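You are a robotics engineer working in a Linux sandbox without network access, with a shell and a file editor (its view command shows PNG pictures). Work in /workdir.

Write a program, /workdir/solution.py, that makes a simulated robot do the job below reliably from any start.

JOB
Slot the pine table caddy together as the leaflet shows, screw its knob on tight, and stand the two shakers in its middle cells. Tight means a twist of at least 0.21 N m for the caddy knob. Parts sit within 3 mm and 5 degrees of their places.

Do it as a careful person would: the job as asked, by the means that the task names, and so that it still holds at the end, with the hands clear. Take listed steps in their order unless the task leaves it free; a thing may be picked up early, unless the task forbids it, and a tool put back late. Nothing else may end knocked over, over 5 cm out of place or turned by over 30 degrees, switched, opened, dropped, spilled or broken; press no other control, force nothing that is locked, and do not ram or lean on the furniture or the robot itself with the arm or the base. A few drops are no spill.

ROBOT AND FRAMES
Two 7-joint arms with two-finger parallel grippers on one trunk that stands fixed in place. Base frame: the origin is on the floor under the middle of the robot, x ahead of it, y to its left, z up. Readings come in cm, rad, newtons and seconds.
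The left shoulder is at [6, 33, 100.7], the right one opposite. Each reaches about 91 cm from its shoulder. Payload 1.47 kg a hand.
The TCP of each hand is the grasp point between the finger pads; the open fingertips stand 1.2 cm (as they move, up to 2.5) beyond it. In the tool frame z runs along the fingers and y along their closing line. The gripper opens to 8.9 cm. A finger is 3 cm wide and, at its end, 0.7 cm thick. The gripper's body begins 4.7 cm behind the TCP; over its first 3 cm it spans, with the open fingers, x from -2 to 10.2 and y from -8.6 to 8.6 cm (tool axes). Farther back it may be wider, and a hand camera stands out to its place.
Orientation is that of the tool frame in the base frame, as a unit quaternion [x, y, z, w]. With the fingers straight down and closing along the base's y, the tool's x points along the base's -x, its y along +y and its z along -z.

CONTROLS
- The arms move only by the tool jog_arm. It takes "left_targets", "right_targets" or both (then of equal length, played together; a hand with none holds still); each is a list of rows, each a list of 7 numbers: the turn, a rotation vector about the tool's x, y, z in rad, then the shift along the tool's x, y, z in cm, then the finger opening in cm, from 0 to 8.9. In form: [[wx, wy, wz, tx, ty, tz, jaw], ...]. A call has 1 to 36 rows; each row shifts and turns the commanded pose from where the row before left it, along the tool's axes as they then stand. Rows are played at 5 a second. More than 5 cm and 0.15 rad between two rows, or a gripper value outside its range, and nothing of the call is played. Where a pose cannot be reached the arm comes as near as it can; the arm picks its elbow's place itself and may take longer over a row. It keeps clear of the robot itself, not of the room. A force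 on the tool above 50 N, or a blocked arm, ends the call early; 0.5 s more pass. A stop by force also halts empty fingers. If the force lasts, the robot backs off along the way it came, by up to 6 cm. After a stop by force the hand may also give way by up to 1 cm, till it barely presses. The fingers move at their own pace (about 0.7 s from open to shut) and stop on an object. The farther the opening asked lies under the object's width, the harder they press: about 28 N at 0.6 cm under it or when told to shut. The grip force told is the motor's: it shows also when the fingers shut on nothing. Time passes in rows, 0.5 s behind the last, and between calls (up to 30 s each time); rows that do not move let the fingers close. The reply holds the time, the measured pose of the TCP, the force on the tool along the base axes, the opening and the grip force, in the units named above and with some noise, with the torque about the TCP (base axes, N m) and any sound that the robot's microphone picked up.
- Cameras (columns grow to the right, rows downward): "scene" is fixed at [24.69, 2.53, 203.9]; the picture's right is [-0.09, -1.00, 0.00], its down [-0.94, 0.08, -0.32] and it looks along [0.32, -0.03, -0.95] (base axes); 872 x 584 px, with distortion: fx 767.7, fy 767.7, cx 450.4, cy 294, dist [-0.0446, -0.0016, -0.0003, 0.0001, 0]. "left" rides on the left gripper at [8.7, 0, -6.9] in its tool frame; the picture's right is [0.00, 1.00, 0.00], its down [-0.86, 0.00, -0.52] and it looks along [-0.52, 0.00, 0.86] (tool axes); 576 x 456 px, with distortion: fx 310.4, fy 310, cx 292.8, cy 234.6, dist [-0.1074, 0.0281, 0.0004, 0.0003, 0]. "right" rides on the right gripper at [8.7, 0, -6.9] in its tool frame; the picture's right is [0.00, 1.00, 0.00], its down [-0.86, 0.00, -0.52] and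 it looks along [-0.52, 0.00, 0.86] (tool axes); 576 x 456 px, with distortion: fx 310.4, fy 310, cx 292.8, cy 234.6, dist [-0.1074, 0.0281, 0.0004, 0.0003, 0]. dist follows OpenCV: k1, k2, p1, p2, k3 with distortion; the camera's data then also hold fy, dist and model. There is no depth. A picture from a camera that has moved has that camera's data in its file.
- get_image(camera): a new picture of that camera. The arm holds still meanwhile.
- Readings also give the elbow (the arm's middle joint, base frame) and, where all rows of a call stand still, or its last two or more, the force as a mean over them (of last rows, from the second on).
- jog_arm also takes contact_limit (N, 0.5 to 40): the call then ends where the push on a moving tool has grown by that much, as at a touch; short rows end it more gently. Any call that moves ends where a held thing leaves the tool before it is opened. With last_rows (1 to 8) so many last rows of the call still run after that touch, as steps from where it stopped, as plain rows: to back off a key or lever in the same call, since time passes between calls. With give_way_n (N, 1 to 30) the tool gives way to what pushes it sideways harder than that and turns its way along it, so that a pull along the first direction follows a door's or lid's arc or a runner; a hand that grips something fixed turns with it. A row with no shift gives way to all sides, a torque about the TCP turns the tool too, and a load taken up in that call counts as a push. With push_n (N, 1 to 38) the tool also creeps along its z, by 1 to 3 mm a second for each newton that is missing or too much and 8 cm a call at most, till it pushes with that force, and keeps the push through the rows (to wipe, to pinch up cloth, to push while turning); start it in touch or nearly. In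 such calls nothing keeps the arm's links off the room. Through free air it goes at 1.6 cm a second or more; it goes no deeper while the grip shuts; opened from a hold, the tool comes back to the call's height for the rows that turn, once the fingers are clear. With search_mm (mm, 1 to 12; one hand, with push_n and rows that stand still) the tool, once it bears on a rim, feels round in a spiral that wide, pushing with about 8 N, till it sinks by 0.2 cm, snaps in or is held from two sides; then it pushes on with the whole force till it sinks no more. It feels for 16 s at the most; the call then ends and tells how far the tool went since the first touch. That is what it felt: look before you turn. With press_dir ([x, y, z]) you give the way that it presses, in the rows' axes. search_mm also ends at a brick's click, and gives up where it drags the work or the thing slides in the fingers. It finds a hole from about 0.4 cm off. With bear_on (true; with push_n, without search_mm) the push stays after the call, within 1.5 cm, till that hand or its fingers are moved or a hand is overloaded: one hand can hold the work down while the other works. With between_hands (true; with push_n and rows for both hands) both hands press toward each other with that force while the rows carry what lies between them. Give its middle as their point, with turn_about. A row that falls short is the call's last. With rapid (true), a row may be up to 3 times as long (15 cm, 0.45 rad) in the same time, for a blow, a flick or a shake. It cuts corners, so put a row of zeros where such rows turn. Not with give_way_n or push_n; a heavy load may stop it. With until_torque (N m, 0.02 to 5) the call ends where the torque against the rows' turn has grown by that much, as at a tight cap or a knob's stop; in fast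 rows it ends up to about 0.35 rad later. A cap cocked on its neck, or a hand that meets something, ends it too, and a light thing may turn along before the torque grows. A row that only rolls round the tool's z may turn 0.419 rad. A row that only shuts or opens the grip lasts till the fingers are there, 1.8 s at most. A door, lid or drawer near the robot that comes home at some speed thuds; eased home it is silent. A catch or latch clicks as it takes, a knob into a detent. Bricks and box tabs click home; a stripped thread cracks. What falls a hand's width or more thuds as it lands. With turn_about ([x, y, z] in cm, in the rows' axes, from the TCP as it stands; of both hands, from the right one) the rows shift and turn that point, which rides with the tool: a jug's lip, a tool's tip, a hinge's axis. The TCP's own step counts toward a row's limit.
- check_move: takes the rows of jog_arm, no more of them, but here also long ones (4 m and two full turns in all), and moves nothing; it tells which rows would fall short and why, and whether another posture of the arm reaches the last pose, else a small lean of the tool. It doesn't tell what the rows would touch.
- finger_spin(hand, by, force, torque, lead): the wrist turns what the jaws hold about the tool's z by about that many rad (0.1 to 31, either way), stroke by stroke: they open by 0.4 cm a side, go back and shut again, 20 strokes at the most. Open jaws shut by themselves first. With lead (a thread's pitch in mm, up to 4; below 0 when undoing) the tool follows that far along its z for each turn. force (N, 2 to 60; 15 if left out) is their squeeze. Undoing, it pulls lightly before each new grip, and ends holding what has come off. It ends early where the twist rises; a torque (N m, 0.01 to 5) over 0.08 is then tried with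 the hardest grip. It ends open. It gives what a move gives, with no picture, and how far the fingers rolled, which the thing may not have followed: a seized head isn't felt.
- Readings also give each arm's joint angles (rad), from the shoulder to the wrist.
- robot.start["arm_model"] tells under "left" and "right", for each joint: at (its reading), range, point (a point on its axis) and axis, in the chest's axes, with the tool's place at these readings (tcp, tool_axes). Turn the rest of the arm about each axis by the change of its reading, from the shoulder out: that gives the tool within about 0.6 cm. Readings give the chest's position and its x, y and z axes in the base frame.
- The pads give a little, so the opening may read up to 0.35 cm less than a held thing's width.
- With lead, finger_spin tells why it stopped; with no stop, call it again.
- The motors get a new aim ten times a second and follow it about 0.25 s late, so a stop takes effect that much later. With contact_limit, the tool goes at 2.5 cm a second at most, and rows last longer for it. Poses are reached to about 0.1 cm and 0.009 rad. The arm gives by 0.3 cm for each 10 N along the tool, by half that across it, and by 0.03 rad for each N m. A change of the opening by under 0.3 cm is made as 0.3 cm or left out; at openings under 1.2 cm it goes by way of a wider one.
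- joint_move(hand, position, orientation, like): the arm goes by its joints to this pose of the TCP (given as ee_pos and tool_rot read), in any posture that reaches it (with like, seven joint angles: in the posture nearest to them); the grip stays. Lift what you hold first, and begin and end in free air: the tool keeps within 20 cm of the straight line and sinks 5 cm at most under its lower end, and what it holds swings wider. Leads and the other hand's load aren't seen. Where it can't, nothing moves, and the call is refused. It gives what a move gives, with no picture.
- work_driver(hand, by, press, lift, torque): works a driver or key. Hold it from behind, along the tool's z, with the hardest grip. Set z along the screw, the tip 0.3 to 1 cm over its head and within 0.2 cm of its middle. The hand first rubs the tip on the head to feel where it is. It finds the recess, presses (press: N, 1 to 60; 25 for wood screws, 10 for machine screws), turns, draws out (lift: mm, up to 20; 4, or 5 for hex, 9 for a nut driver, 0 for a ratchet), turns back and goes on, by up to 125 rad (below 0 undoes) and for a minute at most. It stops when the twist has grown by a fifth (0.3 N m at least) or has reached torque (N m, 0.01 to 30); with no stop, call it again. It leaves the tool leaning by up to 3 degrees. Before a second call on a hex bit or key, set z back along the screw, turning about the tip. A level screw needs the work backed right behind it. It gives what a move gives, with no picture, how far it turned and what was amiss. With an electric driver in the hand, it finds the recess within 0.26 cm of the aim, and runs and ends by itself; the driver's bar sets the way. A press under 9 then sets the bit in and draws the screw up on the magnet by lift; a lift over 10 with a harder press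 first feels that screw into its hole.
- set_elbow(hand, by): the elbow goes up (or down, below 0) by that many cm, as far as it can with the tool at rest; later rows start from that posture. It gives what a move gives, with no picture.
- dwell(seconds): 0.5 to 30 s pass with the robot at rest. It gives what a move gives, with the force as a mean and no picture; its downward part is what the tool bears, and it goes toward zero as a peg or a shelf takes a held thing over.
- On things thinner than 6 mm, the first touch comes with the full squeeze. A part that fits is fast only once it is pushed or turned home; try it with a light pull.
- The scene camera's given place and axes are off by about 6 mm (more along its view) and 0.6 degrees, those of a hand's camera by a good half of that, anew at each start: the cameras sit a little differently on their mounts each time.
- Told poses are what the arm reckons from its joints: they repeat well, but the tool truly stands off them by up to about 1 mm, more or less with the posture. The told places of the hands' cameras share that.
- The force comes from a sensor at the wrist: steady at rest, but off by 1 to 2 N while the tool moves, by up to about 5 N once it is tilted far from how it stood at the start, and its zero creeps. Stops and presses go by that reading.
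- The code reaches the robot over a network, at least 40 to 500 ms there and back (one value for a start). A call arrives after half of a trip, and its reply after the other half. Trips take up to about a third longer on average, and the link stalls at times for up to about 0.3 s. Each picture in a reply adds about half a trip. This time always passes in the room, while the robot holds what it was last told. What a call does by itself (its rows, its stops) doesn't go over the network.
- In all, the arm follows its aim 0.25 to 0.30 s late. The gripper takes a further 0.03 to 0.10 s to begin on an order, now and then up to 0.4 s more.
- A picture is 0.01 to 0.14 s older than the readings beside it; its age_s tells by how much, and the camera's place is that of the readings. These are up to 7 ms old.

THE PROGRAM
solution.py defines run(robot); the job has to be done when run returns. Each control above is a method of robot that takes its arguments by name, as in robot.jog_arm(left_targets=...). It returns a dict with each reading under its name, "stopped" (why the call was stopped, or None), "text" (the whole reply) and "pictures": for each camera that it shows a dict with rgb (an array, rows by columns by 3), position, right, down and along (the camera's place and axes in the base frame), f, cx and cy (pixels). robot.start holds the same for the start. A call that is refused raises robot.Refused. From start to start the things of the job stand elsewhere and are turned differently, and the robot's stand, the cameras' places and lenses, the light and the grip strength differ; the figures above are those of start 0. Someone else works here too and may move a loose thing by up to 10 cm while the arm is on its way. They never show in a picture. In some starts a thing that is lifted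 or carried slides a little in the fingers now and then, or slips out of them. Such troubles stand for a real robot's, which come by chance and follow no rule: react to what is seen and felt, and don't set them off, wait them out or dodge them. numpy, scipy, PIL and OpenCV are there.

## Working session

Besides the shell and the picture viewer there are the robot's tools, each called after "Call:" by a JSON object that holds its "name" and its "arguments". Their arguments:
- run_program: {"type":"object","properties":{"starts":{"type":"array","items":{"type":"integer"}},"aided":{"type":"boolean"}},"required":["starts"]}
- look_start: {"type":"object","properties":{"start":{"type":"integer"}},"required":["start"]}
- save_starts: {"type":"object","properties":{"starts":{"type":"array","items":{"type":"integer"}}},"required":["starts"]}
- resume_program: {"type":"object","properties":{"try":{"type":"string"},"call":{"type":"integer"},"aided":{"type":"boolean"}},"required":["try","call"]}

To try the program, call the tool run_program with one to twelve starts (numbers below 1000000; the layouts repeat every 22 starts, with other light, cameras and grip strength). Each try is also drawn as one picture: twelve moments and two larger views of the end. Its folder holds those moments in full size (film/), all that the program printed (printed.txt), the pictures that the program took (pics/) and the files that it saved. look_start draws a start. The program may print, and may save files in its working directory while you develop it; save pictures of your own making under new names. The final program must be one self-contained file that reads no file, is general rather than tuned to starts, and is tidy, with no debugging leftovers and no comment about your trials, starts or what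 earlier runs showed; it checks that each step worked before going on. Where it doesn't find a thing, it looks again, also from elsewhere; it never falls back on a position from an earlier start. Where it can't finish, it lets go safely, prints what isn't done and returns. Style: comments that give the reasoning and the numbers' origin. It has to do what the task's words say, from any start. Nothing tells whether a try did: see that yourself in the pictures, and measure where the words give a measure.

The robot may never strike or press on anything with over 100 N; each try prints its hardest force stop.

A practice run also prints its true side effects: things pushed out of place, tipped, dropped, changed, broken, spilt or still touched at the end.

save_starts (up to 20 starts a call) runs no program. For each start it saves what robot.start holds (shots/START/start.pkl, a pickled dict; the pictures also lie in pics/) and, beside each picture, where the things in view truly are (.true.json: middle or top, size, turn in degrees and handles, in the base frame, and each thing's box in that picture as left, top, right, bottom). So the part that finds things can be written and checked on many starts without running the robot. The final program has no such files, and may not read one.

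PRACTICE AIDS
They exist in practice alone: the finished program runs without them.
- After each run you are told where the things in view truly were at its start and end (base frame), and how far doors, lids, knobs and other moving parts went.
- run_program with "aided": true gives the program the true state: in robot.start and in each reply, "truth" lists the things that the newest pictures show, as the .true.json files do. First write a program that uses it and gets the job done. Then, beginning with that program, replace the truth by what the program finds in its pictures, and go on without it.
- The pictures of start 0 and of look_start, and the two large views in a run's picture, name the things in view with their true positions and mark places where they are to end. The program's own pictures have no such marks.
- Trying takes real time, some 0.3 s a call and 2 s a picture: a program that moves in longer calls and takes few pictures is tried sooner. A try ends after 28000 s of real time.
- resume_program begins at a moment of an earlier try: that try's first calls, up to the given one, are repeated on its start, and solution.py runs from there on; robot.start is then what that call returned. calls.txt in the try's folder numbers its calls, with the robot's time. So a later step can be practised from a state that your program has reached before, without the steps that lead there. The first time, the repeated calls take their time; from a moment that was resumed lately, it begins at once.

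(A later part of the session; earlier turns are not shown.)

```bash
cd /workdir; cat src/00_head.py src/10_geometry.py src/20_parts.py
```

```text
"""Slots the pine table caddy together, screws its knob tight and stands the shakers in it.

The hand cameras find the parts by matching measured 3-D shapes to the edges and colours in
their pictures. For each part the program picks the arm and grip that suit both where it is and
where it goes, lines it up while the other hand's camera watches from the side, lowers it by
feel, and measures in fresh pictures that it sits in its place. After a slip or a surprise it
looks over the table again and repeats the step. Lengths are in cm, angles in rad.
"""
import collections
import contextlib
import functools
import itertools

import cv2
import numpy as np
from scipy.spatial import cKDTree
from scipy.spatial.distance import cdist
from scipy.spatial.transform import Rotation

EX, EY, EZ = np.eye(3)
DEG = np.pi / 180
norm = np.linalg.norm


class Trouble(Exception):
    """A step did not work out; the text says what was seen or felt."""


# ---------------------------------------------------------------- poses

def vec(*v):
    return np.array(v, float)


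def unit(v):
    return v / np.maximum(norm(v, axis=-1, keepdims=True), 1e-12)


def rot(w):
    """Rotation matrix of a rotation vector."""
    return cv2.Rodrigues(np.array(w, float))[0]


def rotvec(R):
    return Rotation.from_matrix(R).as_rotvec()


def spin(yaw):
    return rot(EZ * yaw)


def wrap(angle, period=2 * np.pi):
    return (angle + period / 2) % period - period / 2


def dot(a, b):
    return (a * b).sum(-1)


def square_to(v, axis):
    """The direction of the part of v that is square to an axis."""
    return unit(v - axis * dot(v, axis)[..., None])


def heading(v):
    return np.arctan2(v[..., 1], v[..., 0])


def angle_about(axis, a, b):
    return np.arctan2(dot(axis, np.cross(a, b)), dot(a, b))


def angle_between(a, b):
    return np.arctan2(norm(np.cross(a, b)), np.dot(a, b))


def swing(a, b):
    """The smallest rotation that takes direction a to direction b."""
    return rot(unit(np.cross(a, b)) * angle_between(a, b))


def tool_axes(yaw, tilt=0.0):
    """Fingers down, camera toward `yaw`, then the fingers swung by `tilt` toward `yaw`."""
    return spin(yaw) @ rot(-EY * tilt) @ np.diag([1.0, -1.0, -1.0])


class Frame:
    """A rigid pose, given in its parent's axes (the base frame if it has none)."""

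    pivot = np.zeros(3)     # the point, in its own axes, about which it is turned

    def __init__(self, t=(0, 0, 0), R=np.eye(3), parent=None):
        self.t, self.R, self.parent = np.array(t, float), np.array(R, float), parent

    def __matmul__(self, other):
        return Frame(self.t + self.R @ other.t, self.R @ other.R)

    def inverse(self):
        return Frame(-self.R.T @ self.t, self.R.T)

    def world(self):
        return self.parent.world() @ self if self.parent else Frame(self.t, self.R)

    def chain(self):
        return [self] + (self.parent.chain() if self.parent else [])

    def put(self, pose, parent=None):
        """Take the given base-frame pose, and from now on ride with `parent`."""
        own = parent.world().inverse() @ pose if parent else pose
        self.t, self.R, self.parent = own.t.copy(), own.R.copy(), parent

    def nudge(self, d):
        """Shift by d[:3] and turn by d[3:], both in the frame's own axes."""
        pivot = self.out(self.pivot + d[:3])
        self.R = self.R @ rot(d[3:])
        self.t = pivot - self.R @ self.pivot

    def moved(self, d):
        return Frame(self.t + d, self.R)

    def toward(self, other, s):
        """The pose a share s of the way to the other."""
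        return Frame(self.t + s * (other.t - self.t), self.R @ rot(s * rotvec(self.R.T @ other.R)))

    def apart(self, other):
        """Distance and angle to another pose."""
        cosine = (np.trace(self.R.T @ other.R) - 1) / 2
        return norm(other.t - self.t), np.arccos(np.clip(cosine, -1, 1))

    def offset_from(self, other):
        """The nudge that takes the other pose to this one."""
        return np.r_[other.into(self.out(self.pivot)) - self.pivot, rotvec(other.R.T @ self.R)]

    def out(self, p):
        return np.asarray(p) @ self.R.T + self.t

    def into(self, p):
        return (np.asarray(p) - self.t) @ self.R

    def carry(self, balls):
        """Balls (x, y, z, radius) given in this frame, in the parent's axes."""
        return np.c_[self.out(balls[:, :3]), balls[:, 3]]


# ---------------------------------------------------------------- shapes

def rectangle(x0, x1, y0, y1):
    return [(x0, y0), (x1, y0), (x1, y1), (x0, y1)]


def circle(radius, x=0.0, y=0.0, n=24):
    return [(x + radius * np.cos(a), y + radius * np.sin(a))
            for a in np.arange(n) * 2 * np.pi / n]


def along_line(a, b, spacing, trim=0.0):
    """Evenly spread points from a to b, kept `trim` from the ends, and their direction."""
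    length = norm(b - a)
    n = max(1, int(round((length - 2 * trim) / spacing)))
    s = (np.arange(n) + 0.5) / n * max(length - 2 * trim, 0) + min(trim, length / 2)
    d = (b - a) / length
    return a + s[:, None] * d, np.tile(d, (n, 1))


def box_distance(box, points):
    """Distance to a thing's bounding box, below zero inside."""
    d = np.maximum(box.low - points, points - box.high)
    return norm(np.maximum(d, 0), axis=-1) + np.minimum(d.max(-1), 0)


class Prism:
    """An outline drawn out from `lo` to `hi` along one axis.

    `pieces` are convex outlines that together fill it; they give the solid. `holes` are
    outlines cut into the `hi` face.
    """

    def __init__(self, outline, axis, lo, hi, pieces=None, holes=()):
        self.axis, self.others = axis, [i for i in range(3) if i != axis]
        lines = []
        for loop, levels in [(outline, (lo, hi))] + [(h, (hi,)) for h in holes]:
            for a, b in zip(loop, loop[1:] + loop[:1]):
                lines += [(self._point(a, w), self._point(b, w)) for w in levels]
                if len(levels) == 2:
                    lines.append((self._point(a, lo), self._point(a, hi)))
        # Short edges get closer samples: notches alone fix a board along its length.
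        samples = [along_line(a, b, 0.2 if norm(b - a) < 3.5 else 0.5, 0.12)
                   for a, b in lines]
        self.points, self.tangents = (np.vstack(s) for s in zip(*samples))
        self.solids = [self._planes(np.array(p, float), lo, hi) for p in pieces or [outline]]
        corners = np.array([self._point(p, w) for p in outline for w in (lo, hi)])
        self.low, self.high = corners.min(0), corners.max(0)
        _, kept = np.unique(np.rint(self.points / 0.8), axis=0, return_index=True)
        self.balls = np.c_[self.points[kept], np.zeros(len(kept))]

    def _point(self, p, w):
        return np.insert(np.array(p, float), self.axis, w)

    def _planes(self, loop, lo, hi):
        side = np.roll(loop, -1, 0) - loop
        normal = unit(side[:, ::-1] * [1, -1])
        normal *= np.sign(((loop - loop.mean(0)) * normal).sum(1))[:, None]
        up = np.eye(3)[self.axis]
        return (np.vstack([np.insert(normal, self.axis, 0, axis=1), up, -up]),
                np.r_[(normal * loop).sum(1), hi, -lo])

    def edges(self, eye):
        return self.points, self.tangents

    def hides(self, eye, points):
        """Whether the solid lies between the eye and each point."""
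        hidden = np.zeros(len(points), bool)
        for normals, offsets in self.solids:
            # The solid is shrunk by 0.15 mm so that it doesn't hide its own edges.
            room = offsets - 0.015 - normals @ eye
            rate = (points - eye) @ normals.T
            s = room / np.where(np.abs(rate) < 1e-9, 1e-9, rate)
            enter = np.where(rate <= -1e-9, s, 0).max(1)
            leave = np.where(rate > -1e-9, s, 1).min(1)
            hidden |= enter < leave
        return hidden

    def distance(self, points):
        return box_distance(self, points)


def block(x0, x1, y0, y1, z0, z1):
    return Prism(rectangle(x0, x1, y0, y1), 2, z0, z1)


class Turned:
    """A body of revolution about z: (height, radius) pairs, and rings that show as edges."""

    def __init__(self, profile, rings=()):
        self.h, self.r = np.array(profile, float).T
        self.rings = rings
        self.low = vec(-self.r.max(), -self.r.max(), self.h[0])
        self.high = vec(self.r.max(), self.r.max(), self.h[-1])
        h = np.linspace(self.h[0] + 0.6 * self.r[0], self.h[-1] - 0.6 * self.r[-1], 8)
        self.balls = np.c_[0 * h, 0 * h, h, self.radius(h)]

    def radius(self, h):
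        return np.interp(h, self.h, self.r)

    def band(self, h0, h1):
        """Points all round between two heights, with their outward directions."""
        h = np.repeat(np.linspace(h0, h1, 5), 16)
        out = np.tile(np.c_[circle(1, n=16), np.zeros(16)], (5, 1))
        slope = (self.radius(h + 0.04) - self.radius(h - 0.04)) / 0.08
        return (out * self.radius(h)[:, None] + EZ * h[:, None], unit(out - EZ * slope[:, None]))

    def edges(self, eye):
        points, tangents = [np.zeros((0, 3))], [np.zeros((0, 3))]
        for h, r in self.rings:
            ring = np.array(circle(1, n=max(10, int(r * 28))))
            points.append(np.c_[r * ring, np.full(len(ring), h)])
            tangents.append(np.c_[-ring[:, 1], ring[:, 0], np.zeros(len(ring))])
        # The outline is where the line of sight grazes the surface.
        h = np.arange(self.h[0] + 0.1, self.h[-1], 0.2)
        r, slope = self.radius(h), (self.radius(h + 0.04) - self.radius(h - 0.04)) / 0.08
        c = (r + slope * (eye[2] - h)) / max(np.hypot(*eye[:2]), 1e-6)
        h, r, slope, c = (v[np.abs(c) < 0.95] for v in (h, r, slope, c))
        for side in (1, -1):
            a = heading(eye) + side * np.arccos(c)
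            p = np.c_[r * np.cos(a), r * np.sin(a), h]
            points.append(p)
            tangents.append(unit(np.cross(np.c_[np.cos(a), np.sin(a), -slope], p - eye)))
        return np.vstack(points), np.vstack(tangents)

    def hides(self, eye, points):
        # Test each ray where it is nearest to the axis, and in slices along the axis.
        d = points - eye
        levels = np.linspace(self.h[0] + 0.05, self.h[-1] - 0.05, 24)
        nearest = -(d[:, :2] @ eye[:2]) / np.maximum((d[:, :2] ** 2).sum(1), 1e-9)
        s = np.c_[nearest, (levels - eye[2]) / np.where(np.abs(d[:, 2:]) < 1e-6, 1e-6, d[:, 2:])]
        p = eye + np.clip(s, 0, 1)[..., None] * d[:, None]
        return (self.distance(p) < -0.04).any(1)

    def distance(self, points):
        h = points[..., 2]
        side = np.hypot(points[..., 0], points[..., 1]) - self.radius(h)
        end = np.maximum(self.h[0] - h, h - self.h[-1])
        return (np.hypot(np.maximum(side, 0), np.maximum(end, 0))
                + np.minimum(np.maximum(side, end), 0))


class Body(Frame):
    """A thing in the room: its shapes and where it is believed to be."""

    def __init__(self, name, shapes, t=(0, 0, 0), R=np.eye(3), parent=None, patches=()):
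        super().__init__(t, R, parent)
        self.name, self.shapes = name, shapes
        self.patches = patches      # (colour, points, normals) on its surface
        self.low = np.min([s.low for s in shapes], 0)
        self.high = np.max([s.high for s in shapes], 0)
        self.pivot = (shapes[0].low + shapes[0].high) / 2
        self.balls = np.vstack([s.balls for s in shapes])   # its rough form, for keeping clear
        self.home = None            # where it belongs in the thing that it rides with
        self.play = np.zeros(6)     # how far it can move about there
        self.tipped = False         # whether it may rest at a slant

    def middle(self):
        return self.world().out(self.pivot)

    def top(self):
        return (self.world().carry(self.balls) @ vec(0, 0, 1, 1)).max()

    def hides(self, eye, points):
        pose = self.world()
        eye, points = pose.into(eye), pose.into(points)
        # Only rays that pass through the bounding box need the exact test.
        d = points - eye
        d = np.where(np.abs(d) < 1e-9, 1e-9, d)
        a, b = (self.low - eye) / d, (self.high - eye) / d
        near = np.maximum(np.minimum(a, b).max(1), 0) < np.minimum(np.maximum(a, b).min(1), 1)
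        hidden = np.zeros(len(points), bool)
        if near.any():
            hidden[near] = np.any([s.hides(eye, points[near]) for s in self.shapes], 0)
        return hidden

    def distance(self, points):
        """Distance to the body; beyond 8 cm only that to its bounding box."""
        points = self.world().into(points)
        distance = box_distance(self, points)
        near = distance < 8
        if near.any():
            distance[near] = np.min([s.distance(points[near]) for s in self.shapes], 0)
        return distance


# ---------------------------------------------------------------- the kit, measured (cm)

FLOOR_THICK, POST_TOP = 1.4, 10.1
RAIL_AT = 6.8                       # side rails' distance from the floor's long axis
CROSS_AT = (-10.2, -3.4, 3.4, 10.2)  # cross boards' places along that axis
NOTCH, CHAMFER, TAB = 0.95, 0.25, 1.0
MAT_THICK = 1.2
SHAKER_HEIGHT, KNOB_HEIGHT = 9.6, 7.2


def comb(length, notches, width, edge, root, corner):
    """The convex teeth of one notched edge of a board, from height `root` to `edge`."""
    way = np.sign(edge - root)
    ends = [-length / 2] + [x + s * width / 2 for x in notches for s in (-1, 1)] + [length / 2]
    teeth = []
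    for a, b in zip(ends[::2], ends[1::2]):
        ca, cb = (corner if abs(x) == length / 2 else CHAMFER for x in (a, b))
        tooth = [(a, root), (a, edge - way * ca), (a + ca, edge),
                 (b - cb, edge), (b, edge - way * cb), (b, root)]
        teeth.append(list(dict.fromkeys(tooth)))
    return teeth


def board_shape(length, thick, lower, upper):
    """A board on edge (x along it, z up) from the teeth of its lower and upper edges."""
    bottom, top = sum(lower, []), sum(upper, [])
    z0, z1 = bottom[0][1], top[0][1]
    if bottom[0][0] > -length / 2:
        bottom = [(-length / 2, z0)] + bottom + [(length / 2, z0)]
    else:
        bottom = bottom[1:-1]
    deep = [[(x, z + 0.1 * way * (z == root)) for x, z in tooth]
            for teeth, way, root in ((lower, 1, z0), (upper, -1, z1)) for tooth in teeth]
    web = [rectangle(-length / 2, length / 2, z0, z1)]
    return Prism(bottom + top[-2:0:-1], 1, -thick / 2, thick / 2, web + deep)


def tab(x):
    return [(x + dx, z) for dx, z in [(-1.45, TAB), (-1.45, CHAMFER), (CHAMFER - 1.45, 0),
                                      (1.45 - CHAMFER, 0), (1.45, CHAMFER), (1.45, TAB)]]


# Each part's origin is the middle of its underside.
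SIDE_RAIL = [board_shape(24, 0.8, [tab(-6.8), tab(6.8)],
                         comb(24, CROSS_AT, NOTCH, 5.6, 3.3, 0.45))]
CROSS_BOARD = [board_shape(17, 0.8, comb(17, (-RAIL_AT, RAIL_AT), NOTCH, 0, 2.3, 0),
                           comb(17, (0,), 1.55, 6.0, 3.0, 0.45))]
MIDDLE_RAIL = [board_shape(24, 1.4, comb(24, CROSS_AT, NOTCH, 0, 3.0, 0),
                           comb(24, (), 0, 7.2, 5.0, 0.45)),
               Turned([(7.1, 0.0), (7.2, 0.0)], [(7.2, 0.4)])]
FLOOR = [Prism(rectangle(-12, 12, -8.5, 8.5), 2, 0, FLOOR_THICK,
               holes=[rectangle(x - 1.525, x + 1.525, y - NOTCH / 2, y + NOTCH / 2)
                      for x in (-6.8, 6.8) for y in (-RAIL_AT, RAIL_AT)]),
         Turned([(FLOOR_THICK, 0.3), (POST_TOP, 0.3)])]
MAT = [block(-16.5, 16.5, -36, 36, -MAT_THICK, 0)]    # origin in its top
SHAKER = [Turned([(0, 1.83), (0.3, 1.98), (4.9, 1.95), (8.0, 1.7), (9.05, 1.74), (9.6, 1.2)],
                 [(0, 1.83), (7.95, 1.72), (9.05, 1.74), (9.6, 1.2)])]
KNOB = [Turned([(0, 1.17), (1.8, 1.17), (1.81, 0.87), (3.5, 0.78), (4.5, 1.33), (5.8, 1.57),
                (6.7, 1.38), (7.2, 0.82)], [(0, 1.17), (1.8, 1.17), (7.2, 0.82)])]
RACK_BASE = 0.5

# Play as standard deviations (cm, rad): slots are 1.5 to 2 mm wider than the boards.
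RACK_PLAY = vec(0.15, 0.05, 0.02, 1 * DEG, 0.1 * DEG, 0.3 * DEG)
JOINT_PLAY = vec(0.04, 0.04, 0.02, 0.7 * DEG, 0.1 * DEG, 0.2 * DEG)


def flat_patch(colour, xs, ys, zs, normal):
    points = np.array(list(itertools.product(xs, ys, zs)), float)
    return colour, points, np.tile(normal, (len(points), 1))


def new_floor():
    slots = [x + d for x in (-6.8, 6.8) for d in (-0.8, 0, 0.8)]
    return Body("caddy floor", FLOOR, patches=[
        flat_patch("wood", (-11, -4, 4, 11), (-7.8, -3, 3, 7.8), [FLOOR_THICK], EZ),
        flat_patch("dark", slots, (-RAIL_AT, RAIL_AT), [FLOOR_THICK], EZ)])


def new_board(name, shapes):
    length, half, height = shapes[0].high
    xs = [s * x for x in (1.6, 2.4, 4.6, 5.6, 8.0, 9.0) for s in (-1, 1) if x < length - 0.4]
    faces = [flat_patch("wood", xs, [0], [height], EZ)]
    faces += [flat_patch("wood", xs, [s * half], (2, height - 1), s * EY) for s in (-1, 1)]
    return Body(name, shapes, patches=[("wood", *(np.vstack([f[k] for f in faces]) for k in (1, 2)))])


def new_rack(name, length, width, boards):
    """A rack with its boards, given as (name, shapes, place across the rack)."""
    shapes = [block(-length / 2, length / 2, -width / 2, width / 2, 0, RACK_BASE)]
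    for _, board, y in boards:
        for s in (-1, 1):
            rib = y + s * (board[0].high[1] + 0.3)
            shapes.append(block(-length / 2, length / 2, rib - 0.2, rib + 0.2, RACK_BASE, 2.1))
    between = [(a[2] + b[2]) / 2 for a, b in zip(boards, boards[1:])]
    rack = Body(name, shapes, patches=[flat_patch("grey", (-4, -2, 0, 2, 4), between, [RACK_BASE], EZ)])
    parts = [new_board(part, board) for part, board, _ in boards]
    for part, (_, _, y) in zip(parts, boards):
        part.home, part.play = Frame((0, y, RACK_BASE)), RACK_PLAY
        part.put(part.home, rack)
    return rack, parts


def new_shaker():
    """Salt and pepper look the same from above and may go into either cell."""
    lid = flat_patch("grey", (-0.9, 0, 0.9), (-0.2, 0.2), [SHAKER_HEIGHT], EZ)
    cap = (np.vstack(pair) for pair in zip(lid[1:], SHAKER[0].band(8.6, 9.5)))
    return Body("shaker", SHAKER, patches=[("spice", *SHAKER[0].band(1.5, 7)), ("grey", *cap)])


def new_knob():
    return Body("knob", KNOB, patches=[("brass", *KNOB[0].band(0.3, 1.5)),
                                       ("red", *KNOB[0].band(3.8, 6.9))])


OPEN = 8.9


def fingertip(gap):
    """How far the tips stand beyond the TCP: they swing on 5.5 cm links, from 1.2 to 2.5 cm."""
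    return np.sqrt(5.5 ** 2 - (gap / 2 - 0.85) ** 2) - 3.0


@functools.lru_cache(None)
def hand_shapes(gap):
    """What a hand hides in pictures (tool frame), a little too large."""
    tip = fingertip(gap)
    shapes = [block(-3.9, 3.9, -5.2, 5.2, -27, -6.0)]
    for s in (1, -1):
        finger = rectangle(0, 0.9, tip - 4.3, tip + 0.1)
        link = [(0, tip - 2.6), (1.6, tip - 2.6), (5.6 - gap / 2.6, -7), (-gap / 4, -7)]
        shapes += [Prism([(s * (gap / 2 + y), z) for y, z in outline], 0, -half, half)
                   for outline, half in ((finger, 1.6), (link, 1.5))]
    return shapes


@functools.lru_cache(None)
def hand_balls(gap):
    """A hand as balls (x, y, z, radius) in its tool frame: palm, housing, camera and fingers."""
    tip = fingertip(gap)
    balls = [(0, y, -6.7, 2.0) for y in (-2, 0, 2)] + [(0, y, -9, 2.0) for y in (-3.3, 3.3)]
    balls += [(0, 0, z, 4.3) for z in (-12, -15.5, -19, -22.5)]
    balls += [(9.4, 0, -8.1, 2.4), (6.5, 0, -11, 1.8)]
    for s in (1, -1):
        for back in np.arange(5) * 0.7:
            r = 0.38 + 0.06 * back
            balls += [(x, s * (gap / 2 + r), tip - 0.35 - back, r)
                      for x in np.linspace(r - 1.55, 1.55 - r, 4)]
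        for y, back, r in ((1.1, 4.3, 1.1), (1.9, 5.4, 1.4), (2.7, 6.6, 1.5)):
            balls += [(x, s * (gap / 2 + y), tip - back, r) for x in (-0.5, 0.5)]
    return np.array(balls)
```

```bash
cd /workdir; cat src/30_vision.py
```

```text
# ---------------------------------------------------------------- pictures

def sample(image, uv):
    """The image's values at sub-pixel places."""
    flat = uv.reshape(-1, 2).astype(np.float32)
    grid = np.pad(flat, ((0, -len(flat) % 256 + 256), (0, 0))).reshape(-1, 256, 2)
    values = cv2.remap(image, grid, None, cv2.INTER_LINEAR, borderMode=cv2.BORDER_REPLICATE)
    return values.reshape(-1, *image.shape[2:])[:len(flat)].reshape(uv.shape[:-1] + image.shape[2:])


def ramp(x, x0, x1):
    return np.clip((x - x0) / (x1 - x0), 0, 1)


def chroma(rgb):
    """Log ratios red/green and blue/green, which shadows hardly change."""
    log = np.log(cv2.GaussianBlur(rgb.astype(np.float32), (0, 0), 0.8) + 8)
    return log[..., 0] - log[..., 1], log[..., 2] - log[..., 1]


def white_balance(rgb):
    """Channel gains that bring the green cutting board to its usual colour."""
    u, v = chroma(rgb)
    green = (u < -0.08) & (v < -0.03) & (rgb[..., 1] > 50)
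    if green.mean() < 0.02:
        return np.ones(3, np.float32)
    return (vec(125, 155, 132) / np.median(rgb[green], 0)).astype(np.float32)


def classify(rgb):
    """Soft colour classes. Typical (u, v): cutting board (-.21, -.16), pine (.16...6, -.4...-.7),
    brass (.3, -1.35), the knob's wood (.6, -.47), steel, salt and racks (0, 0)."""
    u, v = chroma(rgb)
    bright = cv2.GaussianBlur(rgb.max(2).astype(np.float32), (0, 0), 0.8)
    grey = ramp(u, -0.17, -0.11) * ramp(u - 0.5 * v, 0.32, 0.2)
    return {"green": ramp(u, -0.07, -0.13) * ramp(v, 0.03, -0.03),
            "wood": ramp(u - 0.5 * v, 0.1, 0.25),
            "brass": ramp(-v - 1.2 * u, 0.3, 0.65),
            "red": ramp(u + 0.5 * v, 0.1, 0.26) * ramp(bright, 200, 150),
            "grey": grey,
            "spice": np.maximum(grey, ramp(bright, 110, 70)),
            "dark": ramp(bright, 110, 70)}


class View:
    """A picture with its camera: told pose, then the mount's error, then the arm's."""

    def __init__(self, picture, mount=None, blockers=()):
        self.rgb = np.asarray(picture["rgb"]).astype(np.float32)
        self.size = vec(self.rgb.shape[1], self.rgb.shape[0])
        self.focal = vec(picture["f"], picture.get("fy", picture["f"]))
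        self.centre = vec(picture["cx"], picture["cy"])
        self.dist = np.array(picture.get("dist", np.zeros(5)), float)
        u, _, v = np.linalg.svd(np.array([picture[k] for k in ("right", "down", "along")]).T)
        self.told = Frame(picture["position"], u @ v)
        self.mount, self.slack = mount or Frame(), Frame()
        self.blockers = list(blockers)
        self.gain, self._colours = white_balance(self.rgb), None
        smooth = cv2.GaussianBlur(self.rgb, (0, 0), 0.7)
        self.gx = cv2.Sobel(smooth, cv2.CV_32F, 1, 0, scale=1 / 8)
        self.gy = cv2.Sobel(smooth, cv2.CV_32F, 0, 1, scale=1 / 8)
        self.light = cv2.GaussianBlur(self.rgb.max(2), (0, 0), 4) + 30

    def colours(self):
        """How well each pixel fits each colour, from 0 to 1."""
        if self._colours is None:
            self._colours = classify(self.rgb * self.gain)
        return self._colours

    def camera(self):
        return self.told @ self.mount @ self.slack

    def project(self, points):
        p = self.camera().into(points)
        z = np.maximum(p[..., 2], 1e-3)
        x, y = np.clip(p[..., 0] / z, -2, 2), np.clip(p[..., 1] / z, -2, 2)
        k1, k2, p1, p2, k3 = self.dist
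        r = x * x + y * y
        g = 1 + r * (k1 + r * (k2 + r * k3))
        return np.stack([x * g + 2 * p1 * x * y + p2 * (r + 2 * x * x),
                         y * g + p1 * (r + 2 * y * y) + 2 * p2 * x * y], -1) * self.focal + self.centre

    def shows(self, points, bodies=(), border=4):
        """Whether each point is in the picture and hidden by no body and no hand."""
        uv = self.project(points)
        seen = ((uv > border) & (uv < self.size - 1 - border)).all(-1)
        seen &= self.camera().into(points)[:, 2] > 2
        for body in [*self.blockers, *bodies]:
            if seen.any():
                seen[seen] = ~body.hides(self.camera().t, points[seen])
        return seen


# ---------------------------------------------------------------- fitting edges

class Edges:
    """The visible edge points of some bodies in one view, and the picture across them."""

    def __init__(self, view, bodies, others, span):
        self.view, self.bodies = view, bodies
        eye = view.camera().t
        own, owner, points, tangents = [], [], [], []
        for i, body in enumerate(bodies):
            pose = body.world()
            for shape in body.shapes:
                p, t = shape.edges(pose.into(eye))
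                own.append(p)
                owner.append(np.full(len(p), i))
                points.append(pose.out(p))
                tangents.append(t @ pose.R.T)
        own, owner, points, tangents = map(np.concatenate, (own, owner, points, tangents))
        uv = view.project(points)
        way = (view.project(points + 0.01 * tangents) - uv) / 0.01
        scale = view.focal[0] / norm(points - eye, axis=1)
        keep = norm(way, axis=1) > 0.3 * scale     # not seen end on
        keep[keep] = view.shows(points[keep], list(dict.fromkeys([*bodies, *others])))
        keep[keep] = self._alone(uv[keep], unit(way[keep]), scale[keep])
        self.own, self.owner, self.uv = own[keep], owner[keep], uv[keep]
        way = unit(way[keep])
        self.normal = way[:, ::-1] * [1, -1]
        self.steps = np.arange(-span, span + 0.1, 0.5)
        self._scan(way)

    @staticmethod
    def _alone(uv, way, scale):
        """Parallel edges 0.6 to 2.5 px apart blur into one and would bias the fit."""
        alone = np.ones(len(uv), bool)
        if len(uv):
            i, j = cKDTree(uv).query_pairs(0.25 * min(scale.max(), 30) + 2.5, output_type="ndarray").T
            d = uv[j] - uv[i]
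            across = np.abs(d[:, 0] * way[i, 1] - d[:, 1] * way[i, 0])
            clash = ((np.abs((way[i] * way[j]).sum(1)) > 0.97) & (across > 0.6) & (across < 2.5)
                     & (np.abs((d * way[i]).sum(1)) < 0.26 * scale[i]))
            alone[i[clash]] = alone[j[clash]] = False
        return alone

    def _scan(self, way):
        view, n = self.view, self.normal
        line = self.uv[:, None] + self.steps[:, None] * n[:, None]
        gx, gy = (sum(sample(g, line + s * way[:, None]) for s in (-1, 1)) / 2
                  for g in (view.gx, view.gy))
        across = norm(gx * n[:, None, :1] + gy * n[:, None, 1:], axis=2)
        along = norm(gx * way[:, None, :1] + gy * way[:, None, 1:], axis=2)
        contrast = np.maximum(across - along, 0) / sample(view.light, line)
        # Saturating, so a faint edge of wood on wood counts nearly as much as a bright one.
        self.strength = contrast ** 2 / (contrast ** 2 + 0.03 ** 2)
        a, b, c = across[:, :-2], across[:, 1:-1], across[:, 2:]
        self.peak_strength = np.where((b > a) & (b >= c), self.strength[:, 1:-1], 0)
        self.peak_at = self.steps[1:-1] + 0.25 * np.clip((a - c) / np.minimum(a - 2 * b + c, -1e-6), -1, 1)

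    def points(self):
        points = np.zeros_like(self.own)
        for i, body in enumerate(self.bodies):
            points[self.owner == i] = body.world().out(self.own[self.owner == i])
        return points

    def shift(self, points):
        """How far each edge point has moved across its edge since the scan (px)."""
        return ((self.view.project(points) - self.uv) * self.normal).sum(1)

    def slopes(self, frames):
        """The shifts, and their derivatives by a nudge of each frame (6 columns a frame)."""
        view, points = self.view, self.points()
        shift = self.shift(points)
        g = np.stack([(self.shift(points + 0.01 * e) - shift) / 0.01 for e in np.eye(3)], 1)
        J = np.zeros((len(points), 6 * len(frames)))
        for k, frame in enumerate(frames):
            if frame is view.slack or frame is view.mount:
                pose, moves = view.camera(), -np.ones(len(points))
            else:
                riders = [i for i, b in enumerate(self.bodies) if frame in b.chain()]
                pose, moves = frame.world(), np.isin(self.owner, riders)
            if moves.any():
                turn = np.cross(points - pose.out(frame.pivot), g)
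                J[:, 6 * k:6 * k + 6] = moves[:, None] * np.c_[g @ pose.R, turn @ pose.R]
        return shift, J

    def match(self, shift, blur):
        """Each point's soft match among the peaks near it: its miss (px) and its weight."""
        miss = self.peak_at - shift[:, None]
        w = self.peak_strength * np.exp(-0.5 * (miss / blur) ** 2)
        total = w.sum(1)
        return (w * miss).sum(1) / (total + 1e-9), total / (total + 0.25)

    def agreement(self):
        """Each point's edge strength where the model puts it, from 0 to 1."""
        miss = self.peak_at - self.shift(self.points())[:, None]
        return (self.peak_strength * np.exp(-0.5 * (miss / 1.0) ** 2)).max(1, initial=0)


def sweep(views, bodies, others, frame, ranges, span=16):
    """Try a grid of nudges of one frame and keep the best; ranges: {axis: (half width, step)}."""
    axes = list(ranges)
    grids = [np.arange(-round(w / s), round(w / s) + 1) * s for w, s in ranges.values()]
    tries = np.array(list(itertools.product(*grids)))
    score = np.zeros(len(tries))
    for view in views:
        edges = Edges(view, bodies, others, span)
        shift, J = edges.slopes([frame])
        used = np.flatnonzero(np.abs(J).sum(1) > 0)
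        if not len(used):
            continue
        used = used[::1 + len(used) // 500]
        ridge = cv2.GaussianBlur(edges.peak_strength[used].astype(np.float32), (13, 1), 2.0)
        ridge = np.pad(ridge, ((0, 0), (1, 1)))
        at = (shift[used] + tries @ J[used][:, axes].T - edges.steps[0]) * 2
        at = np.clip(np.rint(at), 0, ridge.shape[1] - 1).astype(int)
        score += ridge[np.arange(len(used)), at].sum(1)
    d = np.zeros(6)
    d[axes] = tries[np.argmax(score - 1e-6 * np.abs(tries).sum(1))]
    frame.nudge(d)


def fit(views, bodies, others, free, blurs=(2.5, 1.5, 0.8), expected=None):
    """Adjust frames till the bodies' edges lie on the pictures' edges.

    free: {frame: six standard deviations (cm, rad) of its place and turn; 0 holds it}. A frame
    is drawn toward `expected[frame]`, else toward where it stood; a camera's error toward none.
    Returns {body: (mean agreement, number of points seen)}.
    """
    frames = list(free)
    sigma = np.concatenate([free[f] for f in frames] or [[]])
    active = sigma > 0
    cameras = [f for v in views for f in (v.mount, v.slack)]
    homes = [Frame() if f in cameras else Frame(f.t, f.R) for f in frames]
    homes = [(expected or {}).get(f, h) for f, h in zip(frames, homes)]
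    for blur in blurs:
        scans = [Edges(v, bodies, others, 2.5 * blur + 2) for v in views]
        for _ in range(4 if frames else 0):
            off = np.concatenate([f.offset_from(h) for f, h in zip(frames, homes)])
            A, b = np.diag(sigma[active] ** -2.0), -off[active] / sigma[active] ** 2
            for edges in scans:
                shift, J = edges.slopes(frames)
                miss, w = edges.match(shift, blur)
                # Neighbouring points share their errors, so each counts as good to about 1 px.
                J = J[:, active]
                A, b = A + J.T @ (w[:, None] * J), b + J.T @ (w * miss)
            step = np.zeros(len(sigma))
            step[active] = np.linalg.solve(A, b)
            for frame, d in zip(frames, step.reshape(-1, 6)):
                frame.nudge(d)
    owner = np.concatenate([e.owner for e in scans])
    agree = np.concatenate([e.agreement() for e in scans])
    return {body: (agree[owner == i].sum() / max(1, (owner == i).sum()), int((owner == i).sum()))
            for i, body in enumerate(bodies)}


def colour_match(views, body, others, unseen=0.0):
    """How well the body's worst coloured patch shows where the body is believed to be."""
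    pose, scores = body.world(), []
    for colour, points, normals in body.patches:
        points, values = pose.out(points), []
        for view in views:
            p = points[(unit(view.camera().t - points) * (normals @ pose.R.T)).sum(1) > 0.35]
            p = p[view.shows(p, [b for b in others if b is not body])]
            values += list(sample(view.colours()[colour], view.project(p)))
        if len(values) >= 4:
            scores.append(np.mean(values))
    return min(scores, default=unseen)


# ---------------------------------------------------------------- searching the table

class Plan:
    """A view redrawn from straight above, for any height, over the room the arms can reach."""

    CELL, BINS = 0.2, 12
    X, Y = np.arange(30, 105, CELL), np.arange(-80, 80, CELL)
    MARGIN = 76     # cells; no template reaches farther than 15 cm from its middle

    def __init__(self, view):
        self.view, self.levels, self.maps = view, {}, {}

    def level(self, z):
        """For each cell at this height: its pixel, and whether the picture shows it."""
        if z not in self.levels:
            grid = np.stack(np.broadcast_arrays(self.X[2::5, None], self.Y[None, 2::5], z), -1)
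            seen = self.view.shows(grid.reshape(-1, 3), border=0).reshape(grid.shape[:2])
            uv, seen = (cv2.resize(m.astype(np.float32), None, fx=5, fy=5)
                        for m in (self.view.project(grid), seen))
            self.levels[z] = uv, seen > 0.9
        return self.levels[z]

    def warp(self, image, z):
        return cv2.remap(image, self.level(z)[0], None, cv2.INTER_LINEAR)

    def map(self, z, what):
        """A colour class, or (by number) the edges that run in one of BINS directions; 0 to 255."""
        if (z, what) not in self.maps:
            if isinstance(what, str):
                made = {what: self.warp(self.view.colours()[what], z)}
            else:
                image = cv2.GaussianBlur(self.warp(self.view.rgb, z), (0, 0), 0.6)
                light = (self.warp(self.view.light, z) + 1) ** 2
                gy, gx = (cv2.Sobel(image, cv2.CV_32F, *d, scale=1 / 8) for d in ((1, 0), (0, 1)))
                xx, xy, yy = ((a * b) @ np.ones(3, np.float32) / light
                              for a, b in ((gx, gx), (gx, gy), (gy, gy)))
                made, energy = {}, xx + yy
                for k in range(self.BINS):
                    c, s = (float(f(k * np.pi / self.BINS)) for f in (np.cos, np.sin))
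                    along = np.maximum(c * c * xx + 2 * c * s * xy + s * s * yy, 0)
                    made[k] = cv2.blur(np.maximum(energy - 6 * along, 0) / (energy + 0.05 ** 2), (3, 3))
            for key, values in made.items():
                self.maps[z, key] = (255 * values * self.level(z)[1]).astype(np.uint8)
        return self.maps[z, what]

    def search(self, marks, yaws, count):
        """The best places for a template, as (score, Frame)."""
        m = self.MARGIN
        rows, cols = len(self.X) - m, len(self.Y) - m
        best = best_yaw = np.zeros(((rows - m + 1) // 2, (cols - m + 1) // 2), np.float32)
        for yaw in yaws:
            total, R = np.zeros_like(best), spin(yaw)
            for point, what, weight in marks:
                i, j = np.rint((R @ point)[:2] / self.CELL).astype(int)
                if not isinstance(what, str):
                    what = int(round((what + yaw) * self.BINS / np.pi)) % self.BINS
                total += np.float32(weight / 255) * self.map(round(point[2] * 2) / 2, what)[
                    m + i:rows + i:2, m + j:cols + j:2]
            best, best_yaw = np.maximum(best, total), np.where(total > best, yaw, best_yaw)
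        found = []
        for _ in range(count):
            i, j = np.unravel_index(np.argmax(best), best.shape)
            place = Frame((self.X[m + 2 * i], self.Y[m + 2 * j], 0), spin(best_yaw[i, j]))
            found.append((best[i, j], place))
            best[max(i - 5, 0):i + 6, max(j - 5, 0):j + 6] = 0
        return found


def template(bodies):
    """How bodies that stand about the origin look from above, as marks (point, what, weight):
    `what` is a colour or an edge's direction. Edges weigh 1 in all, colours 0.4."""
    eye, colours, points, tangents = vec(0, 0, 5000), [], [], []
    for body in bodies:
        pose = body.world()
        for shape in body.shapes:
            p, t = shape.edges(pose.into(eye))
            p, t = pose.out(p), t @ pose.R.T
            keep = (np.abs(t[:, 2]) < 0.8) & ~np.any([b.hides(eye, p) for b in bodies], 0)
            if isinstance(shape, Prism) and abs(pose.R[2]).max() > 0.999:
                keep &= p[:, 2] > p[:, 2].max() - 0.3   # only a face's upper edge always shows
            points.append(p[keep])
            tangents.append(t[keep])
        for colour, p, normals in body.patches:
            p = pose.out(p)[(normals @ pose.R.T)[:, 2] > 0.5]
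            p = p[:: 1 + len(p) // 14]
            colours += [(q, colour, 1 / len(p)) for q in p]
    total = sum(weight for _, _, weight in colours)
    points, tangents = np.vstack(points), np.vstack(tangents)
    used = np.random.default_rng(0).permutation(len(points))[:110]
    return ([(q, colour, 0.4 * weight / total) for q, colour, weight in colours]
            + [(points[i], heading(tangents[i]), 1 / len(used)) for i in used])
```

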